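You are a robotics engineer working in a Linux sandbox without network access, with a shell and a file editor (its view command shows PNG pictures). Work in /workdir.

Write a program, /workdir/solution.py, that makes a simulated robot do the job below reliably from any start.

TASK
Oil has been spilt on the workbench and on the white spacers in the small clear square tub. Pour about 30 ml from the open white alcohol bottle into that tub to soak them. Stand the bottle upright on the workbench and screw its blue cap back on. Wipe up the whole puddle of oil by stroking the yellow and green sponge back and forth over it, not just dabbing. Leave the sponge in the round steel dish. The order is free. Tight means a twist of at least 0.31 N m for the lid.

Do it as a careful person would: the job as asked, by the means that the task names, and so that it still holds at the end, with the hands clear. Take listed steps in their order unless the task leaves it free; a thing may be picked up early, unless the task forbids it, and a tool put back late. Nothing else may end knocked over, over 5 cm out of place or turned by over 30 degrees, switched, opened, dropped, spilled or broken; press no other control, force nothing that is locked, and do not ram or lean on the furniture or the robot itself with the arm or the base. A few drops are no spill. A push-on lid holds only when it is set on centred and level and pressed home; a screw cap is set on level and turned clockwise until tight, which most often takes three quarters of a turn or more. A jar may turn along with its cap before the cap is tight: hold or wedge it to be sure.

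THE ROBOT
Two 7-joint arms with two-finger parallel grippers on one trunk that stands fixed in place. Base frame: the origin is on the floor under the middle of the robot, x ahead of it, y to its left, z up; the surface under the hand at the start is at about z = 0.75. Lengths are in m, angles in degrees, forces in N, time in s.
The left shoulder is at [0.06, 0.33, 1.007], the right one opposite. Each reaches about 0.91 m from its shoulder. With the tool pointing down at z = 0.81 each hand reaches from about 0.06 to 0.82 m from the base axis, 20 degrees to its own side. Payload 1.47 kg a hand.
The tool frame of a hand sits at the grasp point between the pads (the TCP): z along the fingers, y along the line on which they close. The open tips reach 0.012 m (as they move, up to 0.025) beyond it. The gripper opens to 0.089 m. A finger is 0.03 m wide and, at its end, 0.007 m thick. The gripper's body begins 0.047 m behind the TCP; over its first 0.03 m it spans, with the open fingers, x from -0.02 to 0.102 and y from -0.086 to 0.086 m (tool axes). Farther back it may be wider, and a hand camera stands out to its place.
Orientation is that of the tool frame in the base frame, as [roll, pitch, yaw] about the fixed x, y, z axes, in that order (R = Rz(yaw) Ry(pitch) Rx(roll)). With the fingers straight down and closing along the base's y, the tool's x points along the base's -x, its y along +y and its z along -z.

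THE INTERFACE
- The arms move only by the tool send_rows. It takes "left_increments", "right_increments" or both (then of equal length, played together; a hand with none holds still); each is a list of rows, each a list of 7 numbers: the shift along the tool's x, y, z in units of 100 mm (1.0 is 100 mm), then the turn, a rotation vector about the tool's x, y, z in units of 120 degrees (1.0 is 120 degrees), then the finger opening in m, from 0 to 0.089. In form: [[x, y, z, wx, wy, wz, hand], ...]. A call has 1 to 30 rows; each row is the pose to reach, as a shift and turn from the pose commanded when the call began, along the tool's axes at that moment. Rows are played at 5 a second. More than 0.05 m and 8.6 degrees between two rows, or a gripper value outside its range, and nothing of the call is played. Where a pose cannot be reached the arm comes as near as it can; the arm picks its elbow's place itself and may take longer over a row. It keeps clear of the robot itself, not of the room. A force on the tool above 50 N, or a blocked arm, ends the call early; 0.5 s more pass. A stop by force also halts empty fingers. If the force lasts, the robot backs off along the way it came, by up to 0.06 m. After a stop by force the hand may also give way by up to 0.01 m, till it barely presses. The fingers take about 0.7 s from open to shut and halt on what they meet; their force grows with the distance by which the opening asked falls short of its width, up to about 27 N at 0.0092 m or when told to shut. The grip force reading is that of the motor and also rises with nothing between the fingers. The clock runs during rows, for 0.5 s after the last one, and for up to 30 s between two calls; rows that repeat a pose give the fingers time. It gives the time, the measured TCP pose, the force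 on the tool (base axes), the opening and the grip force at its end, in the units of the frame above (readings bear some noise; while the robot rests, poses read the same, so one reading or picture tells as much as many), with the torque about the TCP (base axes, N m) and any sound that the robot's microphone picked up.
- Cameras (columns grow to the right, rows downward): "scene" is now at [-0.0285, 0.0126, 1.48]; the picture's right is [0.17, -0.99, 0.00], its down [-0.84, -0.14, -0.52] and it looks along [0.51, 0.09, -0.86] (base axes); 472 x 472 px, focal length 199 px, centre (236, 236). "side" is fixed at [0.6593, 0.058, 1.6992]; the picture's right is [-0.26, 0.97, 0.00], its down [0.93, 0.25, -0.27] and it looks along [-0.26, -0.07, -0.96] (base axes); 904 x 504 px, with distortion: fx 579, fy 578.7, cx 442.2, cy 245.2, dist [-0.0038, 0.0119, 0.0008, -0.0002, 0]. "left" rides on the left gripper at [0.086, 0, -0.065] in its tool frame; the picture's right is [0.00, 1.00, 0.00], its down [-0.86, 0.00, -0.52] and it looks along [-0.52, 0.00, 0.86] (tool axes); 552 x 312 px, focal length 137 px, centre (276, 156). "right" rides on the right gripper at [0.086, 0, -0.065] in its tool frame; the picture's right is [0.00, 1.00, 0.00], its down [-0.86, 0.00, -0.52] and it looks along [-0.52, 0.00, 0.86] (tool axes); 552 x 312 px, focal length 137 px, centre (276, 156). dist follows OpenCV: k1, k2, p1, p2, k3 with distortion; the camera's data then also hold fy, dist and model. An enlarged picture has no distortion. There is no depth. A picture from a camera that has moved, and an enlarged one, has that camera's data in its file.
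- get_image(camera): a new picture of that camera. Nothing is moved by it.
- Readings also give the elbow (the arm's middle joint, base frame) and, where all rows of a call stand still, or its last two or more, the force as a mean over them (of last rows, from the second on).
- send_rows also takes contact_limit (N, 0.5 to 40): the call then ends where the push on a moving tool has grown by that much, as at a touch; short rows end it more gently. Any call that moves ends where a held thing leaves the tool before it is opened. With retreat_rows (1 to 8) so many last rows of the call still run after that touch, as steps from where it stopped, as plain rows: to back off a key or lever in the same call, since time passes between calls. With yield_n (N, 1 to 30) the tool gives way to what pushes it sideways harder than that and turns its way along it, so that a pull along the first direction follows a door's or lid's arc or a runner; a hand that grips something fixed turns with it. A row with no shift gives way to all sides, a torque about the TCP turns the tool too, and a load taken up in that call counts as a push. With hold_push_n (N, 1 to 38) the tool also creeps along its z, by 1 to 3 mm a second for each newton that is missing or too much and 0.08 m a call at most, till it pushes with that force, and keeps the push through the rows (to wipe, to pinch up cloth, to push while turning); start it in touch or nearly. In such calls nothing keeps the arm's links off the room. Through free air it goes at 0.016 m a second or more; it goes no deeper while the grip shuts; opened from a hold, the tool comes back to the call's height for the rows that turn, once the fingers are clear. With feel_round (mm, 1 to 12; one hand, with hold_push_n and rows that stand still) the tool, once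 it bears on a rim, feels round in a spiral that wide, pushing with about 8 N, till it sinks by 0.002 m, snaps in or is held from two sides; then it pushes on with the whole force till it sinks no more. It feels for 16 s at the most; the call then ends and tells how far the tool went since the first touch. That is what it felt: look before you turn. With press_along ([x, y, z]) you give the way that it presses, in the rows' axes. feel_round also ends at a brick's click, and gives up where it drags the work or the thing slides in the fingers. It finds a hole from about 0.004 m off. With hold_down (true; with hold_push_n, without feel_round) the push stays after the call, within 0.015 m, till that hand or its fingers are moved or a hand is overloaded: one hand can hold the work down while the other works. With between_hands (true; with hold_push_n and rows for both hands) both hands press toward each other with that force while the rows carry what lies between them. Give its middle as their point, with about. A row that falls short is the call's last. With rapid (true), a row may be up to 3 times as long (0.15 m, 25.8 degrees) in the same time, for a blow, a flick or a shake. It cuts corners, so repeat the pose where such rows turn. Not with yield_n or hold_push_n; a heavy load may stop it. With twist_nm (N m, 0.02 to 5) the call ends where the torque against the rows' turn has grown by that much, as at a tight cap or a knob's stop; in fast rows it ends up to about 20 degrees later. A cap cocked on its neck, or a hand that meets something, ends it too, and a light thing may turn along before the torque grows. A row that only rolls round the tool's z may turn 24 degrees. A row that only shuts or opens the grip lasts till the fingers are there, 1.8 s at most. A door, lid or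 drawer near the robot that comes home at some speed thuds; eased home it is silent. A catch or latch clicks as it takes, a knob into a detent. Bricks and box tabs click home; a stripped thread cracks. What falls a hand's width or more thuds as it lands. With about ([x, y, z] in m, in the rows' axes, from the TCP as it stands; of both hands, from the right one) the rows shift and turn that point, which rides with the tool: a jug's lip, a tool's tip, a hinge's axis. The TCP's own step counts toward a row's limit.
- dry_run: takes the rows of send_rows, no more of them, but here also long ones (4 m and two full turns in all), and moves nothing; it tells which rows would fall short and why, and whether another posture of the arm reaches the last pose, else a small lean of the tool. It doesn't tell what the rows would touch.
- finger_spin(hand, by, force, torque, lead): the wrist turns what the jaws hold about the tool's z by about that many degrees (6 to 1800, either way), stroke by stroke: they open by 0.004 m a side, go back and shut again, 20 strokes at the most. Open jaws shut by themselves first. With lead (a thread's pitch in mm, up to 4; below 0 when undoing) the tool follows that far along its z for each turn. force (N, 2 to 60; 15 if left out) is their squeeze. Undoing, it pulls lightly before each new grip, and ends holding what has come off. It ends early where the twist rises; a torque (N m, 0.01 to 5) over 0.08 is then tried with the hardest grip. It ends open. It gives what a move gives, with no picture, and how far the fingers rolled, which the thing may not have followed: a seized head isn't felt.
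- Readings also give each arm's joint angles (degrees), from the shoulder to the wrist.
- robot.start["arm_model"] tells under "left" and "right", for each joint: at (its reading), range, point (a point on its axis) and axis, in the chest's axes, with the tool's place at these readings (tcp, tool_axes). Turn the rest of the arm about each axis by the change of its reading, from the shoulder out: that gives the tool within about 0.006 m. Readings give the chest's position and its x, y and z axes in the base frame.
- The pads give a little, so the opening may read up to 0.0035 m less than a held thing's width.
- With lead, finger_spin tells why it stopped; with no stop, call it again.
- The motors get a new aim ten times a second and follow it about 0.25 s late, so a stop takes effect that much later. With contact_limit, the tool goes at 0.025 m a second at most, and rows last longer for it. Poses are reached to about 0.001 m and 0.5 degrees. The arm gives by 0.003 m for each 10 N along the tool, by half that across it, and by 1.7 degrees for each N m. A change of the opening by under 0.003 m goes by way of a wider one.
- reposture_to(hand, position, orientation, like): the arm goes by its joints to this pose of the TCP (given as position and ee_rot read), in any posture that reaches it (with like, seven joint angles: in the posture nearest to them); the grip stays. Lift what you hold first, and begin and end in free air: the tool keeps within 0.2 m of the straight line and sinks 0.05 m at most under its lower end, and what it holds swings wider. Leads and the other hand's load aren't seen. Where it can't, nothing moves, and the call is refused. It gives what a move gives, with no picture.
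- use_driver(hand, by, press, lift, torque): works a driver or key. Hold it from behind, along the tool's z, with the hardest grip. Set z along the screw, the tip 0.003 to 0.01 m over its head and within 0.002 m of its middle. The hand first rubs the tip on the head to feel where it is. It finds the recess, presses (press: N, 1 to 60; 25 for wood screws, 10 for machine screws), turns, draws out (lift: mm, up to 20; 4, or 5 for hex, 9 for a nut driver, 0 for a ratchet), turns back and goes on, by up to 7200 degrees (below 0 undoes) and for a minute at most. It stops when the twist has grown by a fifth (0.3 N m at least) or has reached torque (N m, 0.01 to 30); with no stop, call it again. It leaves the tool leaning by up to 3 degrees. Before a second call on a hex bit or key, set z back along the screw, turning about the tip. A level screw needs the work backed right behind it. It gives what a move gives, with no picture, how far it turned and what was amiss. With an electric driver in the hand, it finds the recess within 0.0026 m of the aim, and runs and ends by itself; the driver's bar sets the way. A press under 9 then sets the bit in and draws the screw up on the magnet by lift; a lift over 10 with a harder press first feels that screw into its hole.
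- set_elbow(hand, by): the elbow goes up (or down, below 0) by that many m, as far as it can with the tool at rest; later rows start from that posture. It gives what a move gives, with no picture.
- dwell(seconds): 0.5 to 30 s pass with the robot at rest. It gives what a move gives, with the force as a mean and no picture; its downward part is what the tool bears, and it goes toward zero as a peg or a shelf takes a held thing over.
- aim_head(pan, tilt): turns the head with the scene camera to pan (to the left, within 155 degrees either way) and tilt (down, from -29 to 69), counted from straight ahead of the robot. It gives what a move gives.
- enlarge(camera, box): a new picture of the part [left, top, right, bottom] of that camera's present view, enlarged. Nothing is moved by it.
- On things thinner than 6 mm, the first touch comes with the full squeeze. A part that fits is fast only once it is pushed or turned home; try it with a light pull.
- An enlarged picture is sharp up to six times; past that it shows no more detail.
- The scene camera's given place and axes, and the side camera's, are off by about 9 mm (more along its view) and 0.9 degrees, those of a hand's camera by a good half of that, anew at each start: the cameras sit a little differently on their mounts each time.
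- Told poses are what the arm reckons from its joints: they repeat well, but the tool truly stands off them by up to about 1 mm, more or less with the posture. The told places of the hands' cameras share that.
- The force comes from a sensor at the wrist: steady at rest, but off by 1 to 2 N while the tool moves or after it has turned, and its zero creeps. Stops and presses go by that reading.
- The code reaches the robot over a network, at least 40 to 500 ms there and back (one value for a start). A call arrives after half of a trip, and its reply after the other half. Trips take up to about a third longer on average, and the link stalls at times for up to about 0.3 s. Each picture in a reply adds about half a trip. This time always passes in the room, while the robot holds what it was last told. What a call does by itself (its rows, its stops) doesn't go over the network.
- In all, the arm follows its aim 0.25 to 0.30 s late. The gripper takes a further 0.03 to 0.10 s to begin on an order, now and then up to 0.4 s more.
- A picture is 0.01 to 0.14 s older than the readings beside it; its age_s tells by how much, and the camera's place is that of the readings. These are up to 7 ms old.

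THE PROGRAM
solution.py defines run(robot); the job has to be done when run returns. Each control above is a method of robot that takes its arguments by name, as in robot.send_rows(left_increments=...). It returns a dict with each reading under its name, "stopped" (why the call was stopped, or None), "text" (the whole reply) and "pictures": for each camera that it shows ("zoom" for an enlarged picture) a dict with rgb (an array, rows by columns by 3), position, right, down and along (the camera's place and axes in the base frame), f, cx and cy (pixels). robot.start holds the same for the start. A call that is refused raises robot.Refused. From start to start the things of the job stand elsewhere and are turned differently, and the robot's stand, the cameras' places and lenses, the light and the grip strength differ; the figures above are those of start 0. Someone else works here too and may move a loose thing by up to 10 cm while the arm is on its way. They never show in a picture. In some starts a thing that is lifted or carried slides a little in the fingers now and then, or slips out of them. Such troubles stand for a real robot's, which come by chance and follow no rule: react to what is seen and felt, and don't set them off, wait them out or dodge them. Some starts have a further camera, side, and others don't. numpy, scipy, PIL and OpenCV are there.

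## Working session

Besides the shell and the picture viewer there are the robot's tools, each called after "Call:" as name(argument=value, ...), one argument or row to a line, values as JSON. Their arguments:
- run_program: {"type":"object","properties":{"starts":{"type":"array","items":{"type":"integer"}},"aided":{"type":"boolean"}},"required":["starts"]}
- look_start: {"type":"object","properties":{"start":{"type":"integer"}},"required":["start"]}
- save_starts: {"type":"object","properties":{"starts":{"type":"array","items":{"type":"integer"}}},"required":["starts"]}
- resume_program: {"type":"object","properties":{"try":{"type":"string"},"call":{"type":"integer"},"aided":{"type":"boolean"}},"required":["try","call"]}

Start 0 reads:
t: 0.0
left_position: [0.4016, 0.2294, 1.0786]
left_ee_rot: [180.0, 0.1, -180.0]
left_contact_force: [0.0, 0.0, 0.0]
left_ft_torque: [0.0, 0.0, 0.0]
left_width: 0.0888
left_grasp_force: 0.0
left_joint angles: [36.2, -24.9, -15.6, 121.7, -6.5, 82.4, -157.2]
left_elbow: [0.0059, 0.3869, 1.2941]
right_position: [0.4257, -0.1814, 1.0306]
right_ee_rot: [-179.9, 0.1, -179.9]
right_contact_force: [0.0, 0.0, 0.0]
right_ft_torque: [0.0, 0.0, 0.0]
right_width: 0.0888
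right_grasp_force: 0.1
right_joint angles: [81.7, -27.1, -49.2, 122.3, -20.8, 77.1, -139.4]
right_elbow: [0.0839, -0.438, 1.283]
chest position: [-0.0, 0.0, 1.007]
chest axes: [[1.0, -0.0002, 0.0], [0.0002, 1.0, 0.0], [0.0, 0.0, 1.0]]
head pan, tilt: [9.7, 58.8]
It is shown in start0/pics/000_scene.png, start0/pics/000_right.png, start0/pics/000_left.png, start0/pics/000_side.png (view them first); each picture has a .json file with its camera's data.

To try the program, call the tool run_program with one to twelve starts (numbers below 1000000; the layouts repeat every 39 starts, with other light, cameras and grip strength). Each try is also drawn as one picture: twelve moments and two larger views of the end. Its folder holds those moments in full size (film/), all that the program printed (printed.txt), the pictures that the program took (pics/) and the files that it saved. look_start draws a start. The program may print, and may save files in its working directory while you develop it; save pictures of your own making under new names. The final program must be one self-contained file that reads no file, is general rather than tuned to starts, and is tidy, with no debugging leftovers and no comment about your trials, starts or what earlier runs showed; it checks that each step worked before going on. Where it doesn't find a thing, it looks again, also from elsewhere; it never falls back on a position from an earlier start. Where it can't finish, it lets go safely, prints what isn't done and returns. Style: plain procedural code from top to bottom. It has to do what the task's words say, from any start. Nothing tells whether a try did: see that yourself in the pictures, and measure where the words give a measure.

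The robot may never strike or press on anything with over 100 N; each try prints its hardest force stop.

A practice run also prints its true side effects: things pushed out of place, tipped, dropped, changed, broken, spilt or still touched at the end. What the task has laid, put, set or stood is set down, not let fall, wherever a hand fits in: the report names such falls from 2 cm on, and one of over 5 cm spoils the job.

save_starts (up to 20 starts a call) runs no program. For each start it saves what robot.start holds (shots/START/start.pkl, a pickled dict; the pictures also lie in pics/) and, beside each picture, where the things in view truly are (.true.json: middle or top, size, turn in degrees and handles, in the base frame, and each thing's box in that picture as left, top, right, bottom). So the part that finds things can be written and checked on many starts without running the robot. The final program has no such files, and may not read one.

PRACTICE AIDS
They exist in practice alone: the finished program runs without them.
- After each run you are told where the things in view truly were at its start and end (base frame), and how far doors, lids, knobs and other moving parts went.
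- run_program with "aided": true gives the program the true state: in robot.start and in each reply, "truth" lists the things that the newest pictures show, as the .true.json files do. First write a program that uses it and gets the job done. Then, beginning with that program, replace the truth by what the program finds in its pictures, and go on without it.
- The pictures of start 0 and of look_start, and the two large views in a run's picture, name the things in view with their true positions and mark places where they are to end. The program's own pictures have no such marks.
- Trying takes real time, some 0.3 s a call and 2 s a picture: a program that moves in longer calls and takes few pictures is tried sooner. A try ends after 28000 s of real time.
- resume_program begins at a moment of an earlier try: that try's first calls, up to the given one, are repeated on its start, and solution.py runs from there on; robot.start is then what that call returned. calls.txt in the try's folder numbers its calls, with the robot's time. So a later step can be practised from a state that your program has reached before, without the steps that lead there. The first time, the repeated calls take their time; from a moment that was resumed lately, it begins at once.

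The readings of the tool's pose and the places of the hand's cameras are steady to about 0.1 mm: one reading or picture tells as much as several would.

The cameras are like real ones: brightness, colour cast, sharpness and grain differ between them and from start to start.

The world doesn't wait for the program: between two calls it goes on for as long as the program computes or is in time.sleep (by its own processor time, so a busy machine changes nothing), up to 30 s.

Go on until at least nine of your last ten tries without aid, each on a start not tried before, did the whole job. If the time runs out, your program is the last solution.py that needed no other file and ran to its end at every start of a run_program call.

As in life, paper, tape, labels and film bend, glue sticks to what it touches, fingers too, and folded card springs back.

```bash
cd /workdir; ls -laR . | head -50; cat start0/pics/*.json; nproc; free -g; python3 -c "import cv2, scipy, numpy; print(cv2.__version__, scipy.__version__, numpy.__version__)"; pip list 2>/dev/null
```

```text
.:
total 16
drwxr-xr-x  4 agent agent 4096 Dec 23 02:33 .
drwxr-xr-x 22 root  root  4096 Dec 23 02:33 ..
drwxr-xr-x  2 agent agent 4096 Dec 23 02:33 pics
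drwxr-xr-x  3 agent agent 4096 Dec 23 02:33 start0

./pics:
total 8
drwxr-xr-x 2 agent agent 4096 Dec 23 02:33 .
drwxr-xr-x 4 agent agent 4096 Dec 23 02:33 ..

./start0:
total 12
drwxr-xr-x 3 agent agent 4096 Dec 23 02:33 .
drwxr-xr-x 4 agent agent 4096 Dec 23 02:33 ..
drwxr-xr-x 2 agent agent 4096 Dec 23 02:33 pics

./start0/pics:
total 1384
drwxr-xr-x 2 agent agent   4096 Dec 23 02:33 .
drwxr-xr-x 3 agent agent   4096 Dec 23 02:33 ..
-rw-r--r-- 1 agent agent    196 Jan  1  1970 000_left.json
-rw-r--r-- 1 agent agent 238700 Jan  1  1970 000_left.png
-rw-r--r-- 1 agent agent    196 Jan  1  1970 000_right.json
-rw-r--r-- 1 agent agent 211155 Jan  1  1970 000_right.png
-rw-r--r-- 1 agent agent    197 Jan  1  1970 000_scene.json
-rw-r--r-- 1 agent agent 298323 Jan  1  1970 000_scene.png
-rw-r--r-- 1 agent agent    274 Jan  1  1970 000_side.json
-rw-r--r-- 1 agent agent 635675 Jan  1  1970 000_side.png
{"position": [0.3154, 0.2292, 1.1434], "right": [0.0005, 1.0, -0.0003], "down": [0.8561, -0.0003, 0.5167], "along": [0.5167, -0.0005, -0.8561], "f": 136.7, "cx": 276.0, "cy": 156.0, "age_s": 0.13}{"position": [0.3386, -0.1814, 1.0952], "right": [-0.0015, 1.0, -0.0011], "down": [0.856, 0.0019, 0.5169], "along": [0.5169, -0.0001, -0.856], "f": 136.7, "cx": 276.0, "cy": 156.0, "age_s": 0.119}{"position": [-0.0285, 0.0126, 1.48], "right": [0.1689, -0.9856, 0.0], "down": [-0.8432, -0.1445, -0.5179], "along": [0.5104, 0.0875, -0.8555], "f": 198.7, "cx": 236.0, "cy": 236.0, "age_s": 0.118}{"position": [0.6593, 0.058, 1.6992], "right": [-0.2602, 0.9655, 0.0], "down": [0.9299, 0.2506, -0.2693], "along": [-0.26, -0.0701, -0.9631], "f": 579.0, "cx": 442.2, "cy": 245.2, "fy": 578.7, "dist": [-0.0038, 0.0119, 0.0008, -0.0002, 0], "model": "radial", "age_s": 0.112}2
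               total        used        free      shared  buff/cache   available
Mem:               3           0           3           0           0           3
Swap:              0           0           0
4.12.0 1.16.1 2.3.5
```

View /workdir/start0/pics/000_scene.png

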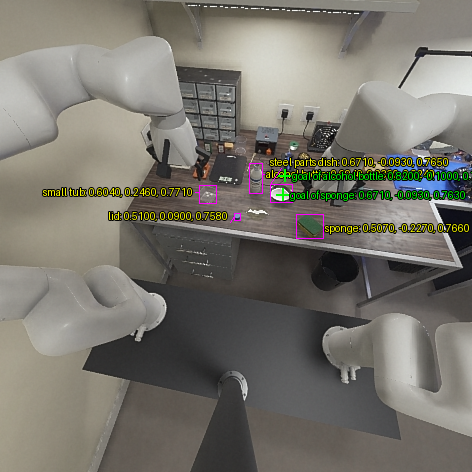

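View /workdir/start0/pics/000_side.png

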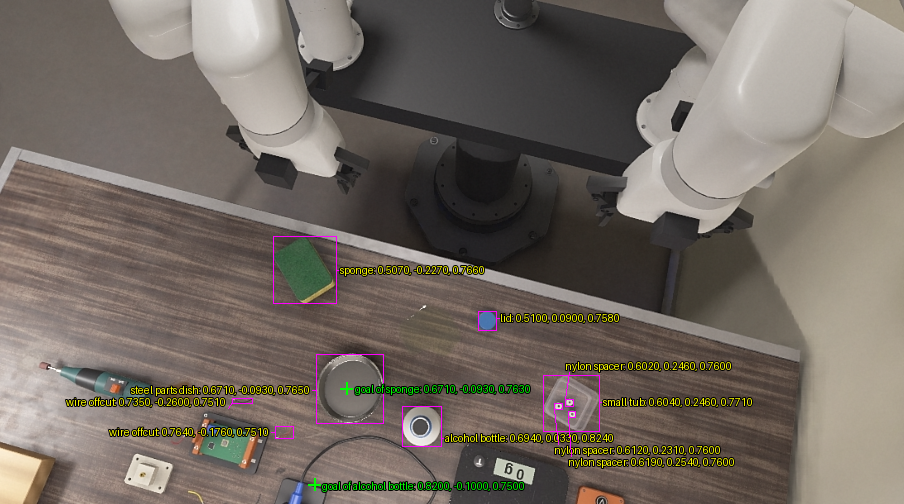

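View /workdir/start0/pics/000_left.png

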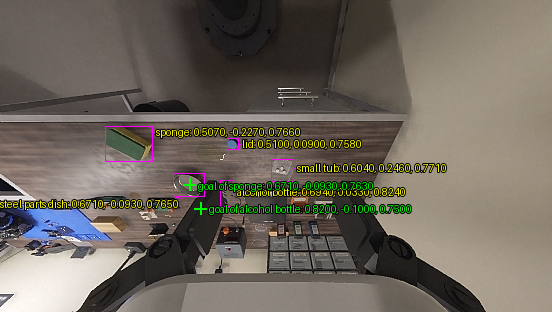

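View /workdir/start0/pics/000_right.png

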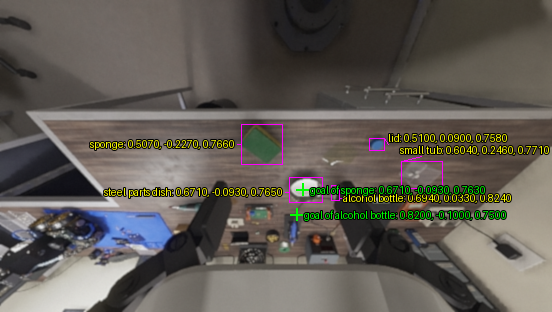

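Call:
save_starts(
  starts=[0,1,2,3,4,5,6,7,8,9,10,11,12,13,14,15,16,17,18,19],
)

```text
shots/0: start.pkl, pics/000_scene.true.json, pics/000_right.true.json, pics/000_left.true.json, pics/000_side.true.json
shots/1: start.pkl, pics/000_scene.true.json, pics/000_right.true.json, pics/000_left.true.json, pics/000_side.true.json
shots/2: start.pkl, pics/000_scene.true.json, pics/000_right.true.json, pics/000_left.true.json, pics/000_side.true.json
shots/3: start.pkl, pics/000_scene.true.json, pics/000_right.true.json, pics/000_left.true.json, pics/000_side.true.json
shots/4: start.pkl, pics/000_scene.true.json, pics/000_right.true.json, pics/000_left.true.json, pics/000_side.true.json
shots/5: start.pkl, pics/000_scene.true.json, pics/000_right.true.json, pics/000_left.true.json, pics/000_side.true.json
shots/6: start.pkl, pics/000_scene.true.json, pics/000_right.true.json, pics/000_left.true.json, pics/000_side.true.json
shots/7: start.pkl, pics/000_scene.true.json, pics/000_right.true.json, pics/000_left.true.json, pics/000_side.true.json
shots/8: start.pkl, pics/000_scene.true.json, pics/000_right.true.json, pics/000_left.true.json, pics/000_side.true.json
shots/9: start.pkl, pics/000_scene.true.json, pics/000_right.true.json, pics/000_left.true.json, pics/000_side.true.json
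shots/10: start.pkl, pics/000_scene.true.json, pics/000_right.true.json, pics/000_left.true.json, pics/000_side.true.json
shots/11: start.pkl, pics/000_scene.true.json, pics/000_right.true.json, pics/000_left.true.json, pics/000_side.true.json
shots/12: start.pkl, pics/000_scene.true.json, pics/000_right.true.json, pics/000_left.true.json, pics/000_side.true.json
shots/13: start.pkl, pics/000_scene.true.json, pics/000_right.true.json, pics/000_left.true.json, pics/000_side.true.json
shots/14: start.pkl, pics/000_scene.true.json, pics/000_right.true.json, pics/000_left.true.json, pics/000_side.true.json
shots/15: start.pkl, pics/000_scene.true.json, pics/000_right.true.json, pics/000_left.true.json, pics/000_side.true.json
shots/16: start.pkl, pics/000_scene.true.json, pics/000_right.true.json, pics/000_left.true.json, pics/000_side.true.json
shots/17: start.pkl, pics/000_scene.true.json, pics/000_right.true.json, pics/000_left.true.json, pics/000_side.true.json
shots/18: start.pkl, pics/000_scene.true.json, pics/000_right.true.json, pics/000_left.true.json, pics/000_side.true.json
shots/19: start.pkl, pics/000_scene.true.json, pics/000_right.true.json, pics/000_left.true.json, pics/000_side.true.json
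```

```bash
cd /workdir; ls shots/0 shots/0/pics; cat shots/0/pics/000_side.true.json; echo; cat shots/0/pics/000_scene.true.json; python3 -c "
import pickle
s=pickle.load(open('shots/0/start.pkl','rb'))
for k,v in s.items():
    if k=='pictures':
        for c,p in v.items(): print(c,{a:(b.shape if a=='rgb' else b) for a,b in p.items()})
    else: print(k,':',v)
"
```

```text
shots/0:
pics
start.pkl

shots/0/pics:
000_left.json
000_left.png
000_left.true.json
000_right.json
000_right.png
000_right.true.json
000_scene.json
000_scene.png
000_scene.true.json
000_side.json
000_side.png
000_side.true.json
{"time_s": 0.0, "things": [{"name": "alcohol bottle", "centre": [0.694, 0.033, 0.824], "size": [0.054, 0.054, 0.148], "yaw": -71.0, "tilt": 0, "foot_top_z": [0.75, 0.898], "box": [402, 406, 441, 446]}, {"name": "small tub", "centre": [0.604, 0.246, 0.771], "size": [0.062, 0.062, 0.042], "yaw": 75.0, "tilt": 0, "foot_top_z": [0.75, 0.792], "box": [543, 375, 599, 431]}, {"name": "workbench", "top": [0.82, -0.1, 0.75], "size": [1.36, 0.72], "yaw": -90.0}, {"name": "sponge", "centre": [0.507, -0.227, 0.766], "corners": [[0.559, -0.214, 0.767], [0.515, -0.174, 0.753], [0.455, -0.241, 0.753], [0.499, -0.28, 0.753]], "top_z": 0.782, "box": [273, 236, 336, 303]}, {"name": "steel parts dish", "centre": [0.671, -0.093, 0.765], "size": [0.105, 0.102, 0.029], "yaw": -70.0, "tilt": 0, "foot_top_z": [0.75, 0.779], "box": [316, 354, 383, 423]}, {"name": "lid", "centre": [0.51, 0.09, 0.758], "size": [0.03, 0.03, 0.016], "yaw": -90.0, "tilt": 0, "foot_top_z": [0.75, 0.766], "box": [478, 311, 496, 330]}, {"name": "nylon spacer", "centre": [0.602, 0.246, 0.76], "size": [0.01, 0.01, 0.012], "yaw": 75.0, "tilt": 0, "foot_top_z": [0.754, 0.766], "box": [565, 399, 573, 406]}, {"name": "nylon spacer",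 "centre": [0.612, 0.231, 0.76], "size": [0.01, 0.01, 0.012], "yaw": 75.0, "tilt": 0, "foot_top_z": [0.754, 0.766], "box": [554, 403, 562, 409]}, {"name": "nylon spacer", "centre": [0.619, 0.254, 0.76], "size": [0.01, 0.01, 0.012], "yaw": 75.0, "tilt": 0, "foot_top_z": [0.754, 0.766], "box": [568, 411, 575, 417]}, {"name": "wire offcut", "centre": [0.735, -0.26, 0.751], "size": [0.032, 0.01, 0.002], "yaw": -69.0, "tilt": 0, "foot_top_z": [0.75, 0.752], "box": [232, 398, 252, 403]}, {"name": "wire offcut", "centre": [0.764, -0.176, 0.751], "size": [0.032, 0.01, 0.002], "yaw": -33.0, "tilt": 0, "foot_top_z": [0.75, 0.752], "box": [275, 426, 293, 438]}]}
{"time_s": 0.0, "things": [{"name": "alcohol bottle", "centre": [0.694, 0.033, 0.824], "size": [0.054, 0.054, 0.148], "yaw": -71.0, "tilt": 0, "foot_top_z": [0.75, 0.898], "box": [249, 163, 262, 193]}, {"name": "small tub", "centre": [0.604, 0.246, 0.771], "size": [0.062, 0.062, 0.042], "yaw": 75.0, "tilt": 0, "foot_top_z": [0.75, 0.792], "box": [199, 185, 216, 203]}, {"name": "workbench", "top": [0.82, -0.1, 0.75], "size": [1.36, 0.72], "yaw": -90.0}, {"name": "sponge", "centre": [0.507, -0.227, 0.766], "corners": [[0.559, -0.214, 0.767], [0.515, -0.174, 0.753], [0.455, -0.241, 0.753], [0.499, -0.28, 0.753]], "top_z": 0.782, "box": [296, 214, 323, 238]}, {"name": "steel parts dish", "centre": [0.671, -0.093, 0.765], "size": [0.105, 0.102, 0.029], "yaw": -70.0, "tilt": 0, "foot_top_z": [0.75, 0.779], "box": [270, 184, 292, 202]}, {"name": "lid", "centre": [0.51, 0.09, 0.758], "size": [0.03, 0.03, 0.016], "yaw": -90.0, "tilt": 0, "foot_top_z": [0.75, 0.766], "box": [234, 213, 240, 220]}, {"name": "nylon spacer", "centre": [0.602, 0.246, 0.76], "size": [0.01, 0.01, 0.012], "yaw": 75.0, "tilt": 0, "foot_top_z": [0.754, 0.766]},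 {"name": "nylon spacer", "centre": [0.612, 0.231, 0.76], "size": [0.01, 0.01, 0.012], "yaw": 75.0, "tilt": 0, "foot_top_z": [0.754, 0.766]}, {"name": "nylon spacer", "centre": [0.619, 0.254, 0.76], "size": [0.01, 0.01, 0.012], "yaw": 75.0, "tilt": 0, "foot_top_z": [0.754, 0.766]}, {"name": "wire offcut", "centre": [0.735, -0.26, 0.751], "size": [0.032, 0.01, 0.002], "yaw": -69.0, "tilt": 0, "foot_top_z": [0.75, 0.752]}, {"name": "wire offcut", "centre": [0.764, -0.176, 0.751], "size": [0.032, 0.01, 0.002], "yaw": -33.0, "tilt": 0, "foot_top_z": [0.75, 0.752]}]}stopped : None
text : t: 0.0
left_position: [0.4016, 0.2294, 1.0786]
left_ee_rot: [180.0, 0.1, -180.0]
left_contact_force: [0.0, 0.0, 0.0]
left_ft_torque: [0.0, 0.0, 0.0]
left_width: 0.0888
left_grasp_force: 0.0
left_joint angles: [36.2, -24.9, -15.6, 121.7, -6.5, 82.4, -157.2]
left_elbow: [0.0059, 0.3869, 1.2941]
right_position: [0.4257, -0.1814, 1.0306]
right_ee_rot: [-179.9, 0.1, -179.9]
right_contact_force: [0.0, 0.0, 0.0]
right_ft_torque: [0.0, 0.0, 0.0]
right_width: 0.0888
right_grasp_force: 0.1
right_joint angles: [81.7, -27.1, -49.2, 122.3, -20.8, 77.1, -139.4]
right_elbow: [0.0839, -0.438, 1.283]
chest position: [-0.0, 0.0, 1.007]
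chest axes: [[1.0, -0.0002, 0.0], [0.0002, 1.0, 0.0], [0.0, 0.0, 1.0]]
head pan, tilt: [9.7, 58.8]
t : 0.0
left_position : [0.4016, 0.2294, 1.0786]
left_ee_rot : [180.0, 0.1, -180.0]
left_contact_force : [0.0, 0.0, 0.0]
left_ft_torque : [0.0, 0.0, 0.0]
left_width : 0.0888
left_grasp_force : 0.0
left_joint angles : [36.2, -24.9, -15.6, 121.7, -6.5, 82.4, -157.2]
left_elbow : [0.0059, 0.3869, 1.2941]
right_position : [0.4257, -0.1814, 1.0306]
right_ee_rot : [-179.9, 0.1, -179.9]
right_contact_force : [0.0, 0.0, 0.0]
right_ft_torque : [0.0, 0.0, 0.0]
right_width : 0.0888
right_grasp_force : 0.1
right_joint angles : [81.7, -27.1, -49.2, 122.3, -20.8, 77.1, -139.4]
right_elbow : [0.0839, -0.438, 1.283]
chest position : [-0.0, 0.0, 1.007]
chest axes : [[1.0, -0.0002, 0.0], [0.0002, 1.0, 0.0], [0.0, 0.0, 1.0]]
head pan, tilt : [9.7, 58.8]
scene {'position': array([-0.0285,  0.0126,  1.48  ]), 'right': array([ 0.1689, -0.9856,  0.    ]), 'down': array([-0.8432, -0.1445, -0.5179]), 'along': array([ 0.5104,  0.0875, -0.8555]), 'f': 198.7, 'cx': 236.0, 'cy': 236.0, 'age_s': 0.118, 'rgb': (472, 472, 3)}
right {'position': array([ 0.3386, -0.1814,  1.0952]), 'right': array([-0.0015,  1.    , -0.0011]), 'down': array([0.856 , 0.0019, 0.5169]), 'along': array([ 5.169e-01, -1.000e-04, -8.560e-01]), 'f': 136.7, 'cx': 276.0, 'cy': 156.0, 'age_s': 0.119, 'rgb': (312, 552, 3)}
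left {'position': array([0.3154, 0.2292, 1.1434]), 'right': array([ 5.e-04,  1.e+00, -3.e-04]), 'down': array([ 8.561e-01, -3.000e-04,  5.167e-01]), 'along': array([ 5.167e-01, -5.000e-04, -8.561e-01]), 'f': 136.7, 'cx': 276.0, 'cy': 156.0, 'age_s': 0.13, 'rgb': (312, 552, 3)}
side {'position': array([0.6593, 0.058 , 1.6992]), 'right': array([-0.2602,  0.9655,  0.    ]), 'down': array([ 0.9299,  0.2506, -0.2693]), 'along': array([-0.26  , -0.0701, -0.9631]), 'f': 579.0, 'cx': 442.2, 'cy': 245.2, 'fy': 578.7, 'dist': array([-0.0038,  0.0119,  0.0008, -0.0002,  0.    ]), 'model': 'radial', 'age_s': 0.112, 'rgb': (504, 904, 3)}
arm_model : {'left': {'at': [36.21, -24.88, -15.59, 121.69, -6.52, 82.36, -157.16], 'range': [[-175.0, 175.0], [-116.0, 118.0], [-175.0, 175.0], [-3.0, 181.0], [-175.0, 175.0], [-95.0, 178.0], [-175.0, 175.0]], 'point': [[0.06, 0.33, 0.0], [0.06, 0.33, 0.0], [-0.0395, 0.4028, 0.2658], [0.0059, 0.3871, 0.2871], [0.3315, 0.2593, 0.3183], [0.3315, 0.2593, 0.3183], [0.4016, 0.2297, 0.2214]], 'axis': [[0.0, 0.0, -1.0], [0.5907, 0.8069, 0.0], [0.3394, -0.2485, -0.9072], [0.3723, 0.9212, -0.113], [-0.9133, 0.3853, 0.1318], [0.3886, 0.9214, -0.0004], [-0.0009, 0.0008, 1.0]], 'slides': [False, False, False, False, False, False, False], 'tcp': [0.4018, 0.2296, 0.0716], 'tool_axes': [[-1.0, 0.0004, -0.0009], [0.0004, 1.0, -0.0008], [0.0009, -0.0008, -1.0]]}, 'right': {'at': [81.69, -27.11, -49.17, 122.28, -20.84, 77.1, -139.41], 'range': [[-175.0, 175.0], [-116.0, 118.0], [-175.0, 175.0], [-3.0, 181.0], [-175.0, 175.0], [-95.0, 178.0], [-175.0, 175.0]], 'point': [[0.06, -0.33, 0.0], [0.06, -0.33, 0.0], [0.0407, -0.4621, 0.2608], [0.0844, -0.4376, 0.2764], [0.3678, -0.2303, 0.2706], [0.3678, -0.2303, 0.2706], [0.4255, -0.1809, 0.1736]], 'axis': [[0.0, 0.0, 1.0],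 [-0.9895, 0.1445, 0.0], [-0.0659, -0.451, 0.8901], [-0.5496, 0.7609, 0.3448], [0.7393, 0.6352, -0.2234], [-0.6521, 0.7582, -0.002], [0.0011, -0.0017, -1.0]], 'slides': [False, False, False, False, False, False, False], 'tcp': [0.4257, -0.1812, 0.0238], 'tool_axes': [[-1.0, -0.0019, -0.0011], [-0.0019, 1.0, -0.0017], [0.0011, -0.0017, -1.0]]}}
```

```bash
cd /workdir; cat > dump.py <<'E'
import json,glob,pickle,sys,os
for s in sorted(int(x) for x in os.listdir('shots')):
    T={}
    for f in glob.glob(f'shots/{s}/pics/*.true.json'):
        for t in json.load(open(f))['things']:
            if t['name'] in ('nylon spacer','wire offcut'): continue
            T[t['name']]=t
    st=pickle.load(open(f'shots/{s}/start.pkl','rb'))
    print(s,list(st['pictures']),st['left_position'],st['right_position'],st['chest position'],st['head pan, tilt'],[st['pictures'][c]['f'] for c in st['pictures']])
    for n,t in sorted(T.items()):
        print('   ',n,t.get('centre',t.get('top')),t.get('size',t.get('corners')),t.get('yaw'),t.get('top_z',''))
E
python3 dump.py
```

```text
0 ['scene', 'right', 'left', 'side'] [0.4016, 0.2294, 1.0786] [0.4257, -0.1814, 1.0306] [-0.0, 0.0, 1.007] [9.7, 58.8] [198.7, 136.7, 136.7, 579.0]
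    alcohol bottle [0.694, 0.033, 0.824] [0.054, 0.054, 0.148] -71.0 
    lid [0.51, 0.09, 0.758] [0.03, 0.03, 0.016] -90.0 
    small tub [0.604, 0.246, 0.771] [0.062, 0.062, 0.042] 75.0 
    sponge [0.507, -0.227, 0.766] [[0.559, -0.214, 0.767], [0.515, -0.174, 0.753], [0.455, -0.241, 0.753], [0.499, -0.28, 0.753]] None 0.782
    steel parts dish [0.671, -0.093, 0.765] [0.105, 0.102, 0.029] -70.0 
    workbench [0.82, -0.1, 0.75] [1.36, 0.72] -90.0 
1 ['scene', 'right', 'left', 'side'] [0.4228, 0.1891, 1.061] [0.3788, -0.0997, 1.1103] [0.0001, -0.0, 1.0071] [-0.8, 40.4] [198.3, 136.7, 136.7, 648.6]
    alcohol bottle [0.599, 0.257, 0.824] [0.054, 0.054, 0.148] -91.0 
    bench scale tare button [0.674, 0.03, 0.769] None None 
    charger switch [0.742, 0.313, 0.772] None None 
    checker button [0.682, 0.222, 0.768] None None 
    lid [0.46, -0.01, 0.758] [0.03, 0.03, 0.016] -90.0 
    pack checker [0.716, 0.222, 0.769] [0.068, 0.096, 0.038] -90.0 
    small tub [0.51, 0.184, 0.771] [0.062, 0.062, 0.042] 166.0 
    sponge [0.493, -0.405, 0.766] [[0.542, -0.428, 0.753], [0.496, -0.351, 0.767], [0.444, -0.382, 0.753], [0.49, -0.459, 0.753]] None 0.782
    steel parts dish [0.507, -0.266, 0.765] [0.105, 0.102, 0.029] -83.0 
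    workbench [0.77, -0.2, 0.75] [1.36, 0.72] -90.0 
2 ['scene', 'right', 'left', 'side'] [0.3478, 0.405, 1.1197] [0.4633, -0.0158, 1.1193] [0.0, -0.0, 1.007] [10.7, 44.2] [219.7, 136.7, 136.7, 547.9]
    alcohol bottle [0.63, 0.404, 0.824] [0.054, 0.054, 0.148] -118.0 
    lid [0.51, 0.14, 0.758] [0.03, 0.03, 0.016] -90.0 
    small tub [0.591, 0.52, 0.771] [0.062, 0.062, 0.042] -88.0 
    sponge [0.504, -0.255, 0.766] [[0.556, -0.24, 0.753], [0.471, -0.213, 0.767], [0.452, -0.27, 0.753], [0.538, -0.297, 0.753]] None 0.782
    steel parts dish [0.663, -0.077, 0.765] [0.105, 0.102, 0.029] 2.0 
    workbench [0.82, -0.05, 0.75] [1.36, 0.72] -90.0 
3 ['scene', 'right', 'left', 'side'] [0.41, 0.2146, 1.0585] [0.3854, -0.0688, 1.0686] [-0.0001, -0.0001, 1.007] [10.6, 54.6] [197.3, 136.7, 136.7, 683.8]
    alcohol bottle [0.53, 0.15, 0.824] [0.054, 0.054, 0.148] -90.0 
    bench scale tare button [0.674, 0.13, 0.769] None None 
    lid [0.46, 0.09, 0.758] [0.03, 0.03, 0.016] -90.0 
    pack checker [0.716, 0.322, 0.769] [0.068, 0.096, 0.038] -90.0 
    small tub [0.53, 0.27, 0.771] [0.062, 0.062, 0.042] -90.0 
    sponge [0.51, -0.15, 0.766] [[0.54, -0.195, 0.753], [0.54, -0.105, 0.753], [0.48, -0.105, 0.753], [0.48, -0.195, 0.779]] None 0.782
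    steel parts dish [0.64, -0.12, 0.765] [0.105, 0.102, 0.029] -90.0 
    workbench [0.77, -0.1, 0.75] [1.36, 0.72] -90.0 
4 ['scene', 'right', 'left', 'side'] [0.3739, 0.2726, 1.0901] [0.3882, -0.0524, 1.0639] [-0.0, 0.0, 1.0071] [4.6, 61.5] [221.0, 136.7, 136.7, 582.9]
    alcohol bottle [0.393, 0.303, 0.824] [0.054, 0.054, 0.148] -71.0 
    bench scale tare button [0.624, 0.08, 0.769] None None 
    checker button [0.632, 0.272, 0.768] None None 
    iron cord [0.717, -0.06, 0.757] [[0.86, -0.01, 0.774], [0.686, 0.026, 0.752], [0.633, -0.073, 0.752], [0.72, -0.17, 0.792]] None 0.792
    lid [0.41, 0.04, 0.758] [0.03, 0.03, 0.016] -90.0 
    pack checker [0.666, 0.272, 0.769] [0.068, 0.096, 0.038] -90.0 
    small tub [0.435, 0.432, 0.771] [0.062, 0.062, 0.042] 151.0 
    sponge [0.431, -0.4, 0.766] [[0.485, -0.396, 0.753], [0.407, -0.352, 0.767], [0.377, -0.404, 0.753], [0.455, -0.448, 0.753]] None 0.782
    steel parts dish [0.576, -0.152, 0.765] [0.105, 0.102, 0.029] 25.0 
    workbench [0.72, -0.15, 0.75] [1.36, 0.72] -90.0 
5 ['scene', 'right', 'left', 'side'] [0.4337, 0.3811, 1.0453] [0.3847, -0.073, 1.1302] [0.0001, 0.0002, 1.007] [11.3, 42.4] [192.3, 136.7, 136.7, 553.2]
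    alcohol bottle [0.471, 0.227, 0.824] [0.054, 0.054, 0.148] 109.0 
    bench scale tare button [0.674, 0.13, 0.769] None None 
    checker button [0.682, 0.322, 0.768] None None 
    lid [0.46, 0.09, 0.758] [0.03, 0.03, 0.016] -90.0 
    pack charger [0.761, 0.45, 0.769] [0.124, 0.086, 0.038] -90.0 
    pack checker [0.716, 0.322, 0.769] [0.068, 0.096, 0.038] -90.0 
    small tub [0.426, 0.398, 0.771] [0.062, 0.062, 0.042] -16.0 
    sponge [0.448, -0.169, 0.766] [[0.49, -0.135, 0.753], [0.433, -0.117, 0.753], [0.406, -0.203, 0.767], [0.463, -0.221, 0.753]] None 0.782
    steel parts dish [0.587, -0.288, 0.765] [0.105, 0.102, 0.029] -149.0 
    workbench [0.77, -0.1, 0.75] [1.36, 0.72] -90.0 
6 ['scene', 'right', 'left', 'side'] [0.3836, 0.0775, 1.1235] [0.4386, -0.2445, 1.0928] [0.0, -0.0001, 1.0071] [1.9, 56.4] [238.8, 136.7, 136.7, 683.8]
    alcohol bottle [0.689, -0.048, 0.824] [0.054, 0.054, 0.148] 69.0 
    lid [0.51, -0.01, 0.758] [0.03, 0.03, 0.016] -90.0 
    small tub [0.616, 0.136, 0.771] [0.062, 0.062, 0.042] 158.0 
    sponge [0.553, -0.432, 0.766] [[0.599, -0.459, 0.753], [0.596, -0.4, 0.753], [0.506, -0.405, 0.767], [0.51, -0.465, 0.753]] None 0.782
    steel parts dish [0.525, -0.245, 0.765] [0.105, 0.102, 0.029] 126.0 
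    workbench [0.82, -0.2, 0.75] [1.36, 0.72] -90.0 
7 ['scene', 'right', 'left', 'side'] [0.3955, 0.2406, 1.0539] [0.388, -0.0536, 1.0677] [-0.0, 0.0, 1.007] [16.1, 40.6] [244.4, 136.7, 136.7, 533.3]
    alcohol bottle [0.58, 0.2, 0.824] [0.054, 0.054, 0.148] -90.0 
    bench scale tare button [0.724, 0.18, 0.769] None None 
    lid [0.51, 0.14, 0.758] [0.03, 0.03, 0.016] -90.0 
    small tub [0.58, 0.32, 0.771] [0.062, 0.062, 0.042] -90.0 
    sponge [0.56, -0.1, 0.766] [[0.59, -0.145, 0.753], [0.59, -0.055, 0.753], [0.53, -0.055, 0.753], [0.53, -0.145, 0.779]] None 0.782
    steel parts dish [0.69, -0.07, 0.765] [0.105, 0.102, 0.029] -90.0 
    workbench [0.82, -0.05, 0.75] [1.36, 0.72] -90.0 
8 ['scene', 'right', 'left', 'side'] [0.3412, 0.1922, 1.1166] [0.3857, -0.0696, 1.0765] [0.0002, -0.0001, 1.007] [8.1, 48.4] [225.6, 136.7, 136.7, 568.0]
    alcohol bottle [0.599, 0.165, 0.824] [0.054, 0.054, 0.148] 93.0 
    lid [0.51, 0.04, 0.758] [0.03, 0.03, 0.016] -90.0 
    small tub [0.626, 0.328, 0.771] [0.062, 0.062, 0.042] 62.0 
    sponge [0.58, -0.303, 0.766] [[0.634, -0.301, 0.767], [0.598, -0.252, 0.753], [0.526, -0.305, 0.753], [0.561, -0.354, 0.753]] None 0.782
    steel parts dish [0.671, -0.162, 0.765] [0.105, 0.102, 0.029] 37.0 
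    workbench [0.82, -0.15, 0.75] [1.36, 0.72] -90.0 
9 ['scene', 'right', 'left', 'side'] [0.354, 0.1684, 1.1274] [0.3732, -0.1192, 1.0805] [-0.0, -0.0, 1.0069] [13.0, 59.2] [205.0, 136.7, 136.7, 683.8]
    alcohol bottle [0.673, 0.073, 0.824] [0.054, 0.054, 0.148] -166.0 
    lid [0.51, 0.14, 0.758] [0.03, 0.03, 0.016] -90.0 
    small tub [0.521, 0.322, 0.771] [0.062, 0.062, 0.042] 49.0 
    sponge [0.483, -0.196, 0.766] [[0.528, -0.225, 0.767], [0.493, -0.143, 0.779], [0.438, -0.167, 0.767], [0.473, -0.249, 0.753]] None 0.782
    steel parts dish [0.628, -0.138, 0.765] [0.105, 0.102, 0.029] -55.0 
    workbench [0.82, -0.05, 0.75] [1.36, 0.72] -90.0 
10 ['scene', 'right', 'left', 'side'] [0.3813, 0.2631, 1.0997] [0.4619, -0.031, 1.1189] [0.0001, 0.0001, 1.0069] [15.3, 54.0] [193.1, 136.7, 136.7, 683.8]
    alcohol bottle [0.58, 0.2, 0.824] [0.054, 0.054, 0.148] -90.0 
    lid [0.51, 0.14, 0.758] [0.03, 0.03, 0.016] -90.0 
    small tub [0.58, 0.32, 0.771] [0.062, 0.062, 0.042] -90.0 
    sponge [0.56, -0.1, 0.766] [[0.59, -0.145, 0.753], [0.59, -0.055, 0.753], [0.53, -0.055, 0.753], [0.53, -0.145, 0.779]] None 0.782
    steel parts dish [0.69, -0.07, 0.765] [0.105, 0.102, 0.029] -90.0 
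    workbench [0.82, -0.05, 0.75] [1.36, 0.72] -90.0 
11 ['scene', 'right', 'left', 'side'] [0.4113, 0.2117, 1.0689] [0.3785, -0.0997, 1.1371] [0.0, -0.0, 1.007] [8.5, 55.8] [197.5, 136.7, 136.7, 640.8]
    alcohol bottle [0.399, 0.103, 0.824] [0.054, 0.054, 0.148] -70.0 
    bench scale [0.71, 0.135, 0.759] [0.17, 0.22, 0.018] -90.0 
    bench scale tare button [0.624, 0.08, 0.769] None None 
    checker button [0.632, 0.272, 0.768] None None 
    lid [0.41, 0.04, 0.758] [0.03, 0.03, 0.016] -90.0 
    pack checker [0.666, 0.272, 0.769] [0.068, 0.096, 0.038] -90.0 
    small tub [0.377, 0.351, 0.771] [0.062, 0.062, 0.042] 58.0 
    sponge [0.441, -0.317, 0.766] [[0.495, -0.312, 0.753], [0.457, -0.266, 0.753], [0.387, -0.322, 0.779], [0.425, -0.369, 0.753]] None 0.782
    steel parts dish [0.582, -0.069, 0.765] [0.105, 0.102, 0.029] 8.0 
    workbench [0.72, -0.15, 0.75] [1.36, 0.72] -90.0 
12 ['scene', 'right', 'left', 'side'] [0.3571, 0.1608, 1.119] [0.4326, -0.1655, 1.0677] [0.0001, -0.0001, 1.0069] [0.4, 56.4] [238.1, 136.7, 136.7, 416.2]
    alcohol bottle [0.494, 0.073, 0.824] [0.054, 0.054, 0.148] 130.0 
    lid [0.51, -0.01, 0.758] [0.03, 0.03, 0.016] -90.0 
    small tub [0.612, 0.339, 0.771] [0.062, 0.062, 0.042] 177.0 
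    sponge [0.5, -0.417, 0.766] [[0.54, -0.381, 0.753], [0.481, -0.366, 0.753], [0.46, -0.453, 0.767], [0.518, -0.468, 0.753]] None 0.782
    steel parts dish [0.637, -0.373, 0.765] [0.105, 0.102, 0.029] 94.0 
    workbench [0.82, -0.2, 0.75] [1.36, 0.72] -90.0 
13 ['scene', 'right', 'left', 'side'] [0.3658, 0.1404, 1.1264] [0.4387, -0.1475, 1.0509] [-0.0, -0.0001, 1.0069] [5.4, 57.2] [217.1, 136.7, 136.7, 683.8]
    alcohol bottle [0.495, 0.09, 0.824] [0.054, 0.054, 0.148] 110.0 
    bench scale tare button [0.574, 0.08, 0.769] None None 
    board holder [0.65, -0.305, 0.763] [0.11, 0.07, 0.027] -90.0 
    green motor driver board [0.65, -0.305, 0.775] [0.07, 0.046, 0.01] -90.0 
    iron cord [0.667, -0.06, 0.757] [[0.81, -0.01, 0.774], [0.636, 0.026, 0.752], [0.583, -0.073, 0.752], [0.67, -0.17, 0.792]] None 0.792
    iron stand [0.76, -0.17, 0.779] [0.072, 0.17, 0.058] -90.0 
    lid [0.36, 0.04, 0.758] [0.03, 0.03, 0.016] -90.0 
    small tub [0.455, 0.249, 0.771] [0.062, 0.062, 0.042] -118.0 
    soldering iron [0.771, -0.17, 0.792] [0.016, 0.174, 0.016] -90.0 
    sponge [0.402, -0.375, 0.766] [[0.456, -0.376, 0.753], [0.423, -0.325, 0.753], [0.348, -0.374, 0.767], [0.381, -0.425, 0.753]] None 0.782
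    sprung jaw of the board holder [0.65, -0.343, 0.769] None None 
    steel parts dish [0.434, -0.251, 0.765] [0.105, 0.102, 0.029] 90.0 
    workbench [0.67, -0.15, 0.75] [1.36, 0.72] -90.0 
14 ['scene', 'right', 'left', 'side'] [0.3994, 0.3442, 1.0636] [0.4599, -0.0493, 1.1298] [0.0, 0.0002, 1.0069] [9.2, 52.7] [205.3, 136.7, 136.7, 683.0]
    alcohol bottle [0.571, 0.183, 0.824] [0.054, 0.054, 0.148] -39.0 
    checker button [0.732, 0.322, 0.768] None None 
    lid [0.51, 0.09, 0.758] [0.03, 0.03, 0.016] -90.0 
    small tub [0.537, 0.509, 0.771] [0.062, 0.062, 0.042] 13.0 
    sponge [0.547, -0.306, 0.766] [[0.601, -0.304, 0.753], [0.566, -0.255, 0.753], [0.493, -0.308, 0.779], [0.528, -0.357, 0.753]] None 0.782
    steel parts dish [0.685, -0.168, 0.765] [0.105, 0.102, 0.029] -93.0 
    workbench [0.82, -0.1, 0.75] [1.36, 0.72] -90.0 
15 ['scene', 'right', 'left', 'side'] [0.3794, 0.0982, 1.1232] [0.4259, -0.181, 1.0444] [0.0003, 0.0, 1.0071] [6.0, 53.8] [195.8, 136.7, 136.7, 683.8]
    alcohol bottle [0.526, 0.019, 0.824] [0.054, 0.054, 0.148] 37.0 
    bench scale tare button [0.624, 0.03, 0.769] None None 
    board holder [0.7, -0.355, 0.763] [0.11, 0.07, 0.027] -90.0 
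    green motor driver board [0.7, -0.355, 0.775] [0.07, 0.046, 0.01] -90.0 
    iron cord [0.717, -0.11, 0.757] [[0.86, -0.06, 0.774], [0.686, -0.024, 0.752], [0.633, -0.123, 0.752], [0.72, -0.22, 0.792]] None 0.792
    lid [0.41, -0.01, 0.758] [0.03, 0.03, 0.016] -90.0 
    small tub [0.398, 0.176, 0.771] [0.062, 0.062, 0.042] -173.0 
    sponge [0.467, -0.211, 0.766] [[0.52, -0.221, 0.753], [0.497, -0.166, 0.767], [0.414, -0.201, 0.779], [0.437, -0.256, 0.753]] None 0.782
    sprung jaw of the board holder [0.7, -0.393, 0.769] None None 
    steel parts dish [0.564, -0.376, 0.765] [0.105, 0.102, 0.029] 171.0 
    workbench [0.72, -0.2, 0.75] [1.36, 0.72] -90.0 
16 ['scene', 'right', 'left', 'side'] [0.3338, 0.2054, 1.1226] [0.3877, -0.0548, 1.0967] [-0.0, 0.0, 1.0072] [12.5, 39.6] [207.3, 136.7, 136.7, 683.8]
    alcohol bottle [0.58, 0.248, 0.824] [0.054, 0.054, 0.148] 94.0 
    lid [0.51, 0.09, 0.758] [0.03, 0.03, 0.016] -90.0 
    small tub [0.611, 0.394, 0.771] [0.062, 0.062, 0.042] 163.0 
    sponge [0.542, -0.271, 0.766] [[0.592, -0.251, 0.753], [0.504, -0.233, 0.767], [0.492, -0.291, 0.753], [0.58, -0.309, 0.753]] None 0.782
    steel parts dish [0.665, -0.107, 0.765] [0.105, 0.102, 0.029] 91.0 
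    workbench [0.82, -0.1, 0.75] [1.36, 0.72] -90.0 
17 ['scene', 'right', 'left', 'side'] [0.4347, 0.1581, 1.0425] [0.4069, -0.2205, 1.0381] [-0.0001, 0.0, 1.007] [10.6, 51.6] [241.7, 136.7, 136.7, 683.8]
    alcohol bottle [0.48, 0.05, 0.824] [0.054, 0.054, 0.148] -90.0 
    bench scale [0.71, 0.085, 0.759] [0.17, 0.22, 0.018] -90.0 
    bench scale tare button [0.624, 0.03, 0.769] None None 
    board holder [0.7, -0.355, 0.763] [0.11, 0.07, 0.027] -90.0 
    green motor driver board [0.7, -0.355, 0.775] [0.07, 0.046, 0.01] -90.0 
    lid [0.41, -0.01, 0.758] [0.03, 0.03, 0.016] -90.0 
    pack checker [0.666, 0.222, 0.769] [0.068, 0.096, 0.038] -90.0 
    small tub [0.48, 0.17, 0.771] [0.062, 0.062, 0.042] -90.0 
    sponge [0.46, -0.25, 0.766] [[0.49, -0.295, 0.753], [0.49, -0.205, 0.753], [0.43, -0.205, 0.753], [0.43, -0.295, 0.779]] None 0.782
    steel parts dish [0.59, -0.22, 0.765] [0.105, 0.102, 0.029] -90.0 
    workbench [0.72, -0.2, 0.75] [1.36, 0.72] -90.0 
18 ['scene', 'right', 'left', 'side'] [0.3456, 0.1844, 1.105] [0.3496, -0.1764, 1.1275] [-0.0001, -0.0001, 1.0072] [1.8, 54.5] [232.0, 136.7, 136.7, 683.8]
    alcohol bottle [0.493, 0.112, 0.824] [0.054, 0.054, 0.148] -24.0 
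    lid [0.51, -0.01, 0.758] [0.03, 0.03, 0.016] -90.0 
    small tub [0.479, 0.225, 0.771] [0.062, 0.062, 0.042] -20.0 
    sponge [0.56, -0.419, 0.766] [[0.613, -0.407, 0.753], [0.569, -0.366, 0.767], [0.507, -0.431, 0.779], [0.551, -0.472, 0.767]] None 0.782
    steel parts dish [0.601, -0.235, 0.765] [0.105, 0.102, 0.029] -77.0 
    workbench [0.82, -0.2, 0.75] [1.36, 0.72] -90.0 
19 ['scene', 'right', 'left', 'side'] [0.3987, 0.2355, 1.0863] [0.3726, -0.12, 1.1261] [0.0, 0.0002, 1.007] [3.5, 52.8] [212.3, 136.7, 136.7, 476.6]
    alcohol bottle [0.617, 0.131, 0.824] [0.054, 0.054, 0.148] 101.0 
    lid [0.51, 0.04, 0.758] [0.03, 0.03, 0.016] -90.0 
    small tub [0.567, 0.351, 0.771] [0.062, 0.062, 0.042] -15.0 
    sponge [0.476, -0.242, 0.766] [[0.512, -0.202, 0.767], [0.453, -0.193, 0.753], [0.44, -0.282, 0.753], [0.499, -0.291, 0.753]] None 0.782
    steel parts dish [0.67, -0.399, 0.765] [0.105, 0.102, 0.029] -12.0 
    workbench [0.82, -0.15, 0.75] [1.36, 0.72] -90.0 
```

```bash
cd /workdir; mkdir -p v; python3 -c "
from PIL import Image
import pickle
for k in range(2):
  W=Image.new('RGB',(904*2,504*3))
  for i in range(6):
    s=pickle.load(open(f'shots/{k*6+i}/start.pkl','rb'))
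    W.paste(Image.fromarray(s['pictures']['side']['rgb']),((i%2)*904,(i//2)*504))
  W.save(f'v/side{k}.png')
W=Image.new('RGB',(472*4,472*3))
for i in range(12):
    s=pickle.load(open(f'shots/{i}/start.pkl','rb'))
    W.paste(Image.fromarray(s['pictures']['scene']['rgb']),((i%4)*472,(i//4)*472))
W.save('v/scene.png')
"
```

```text
(no output)
```

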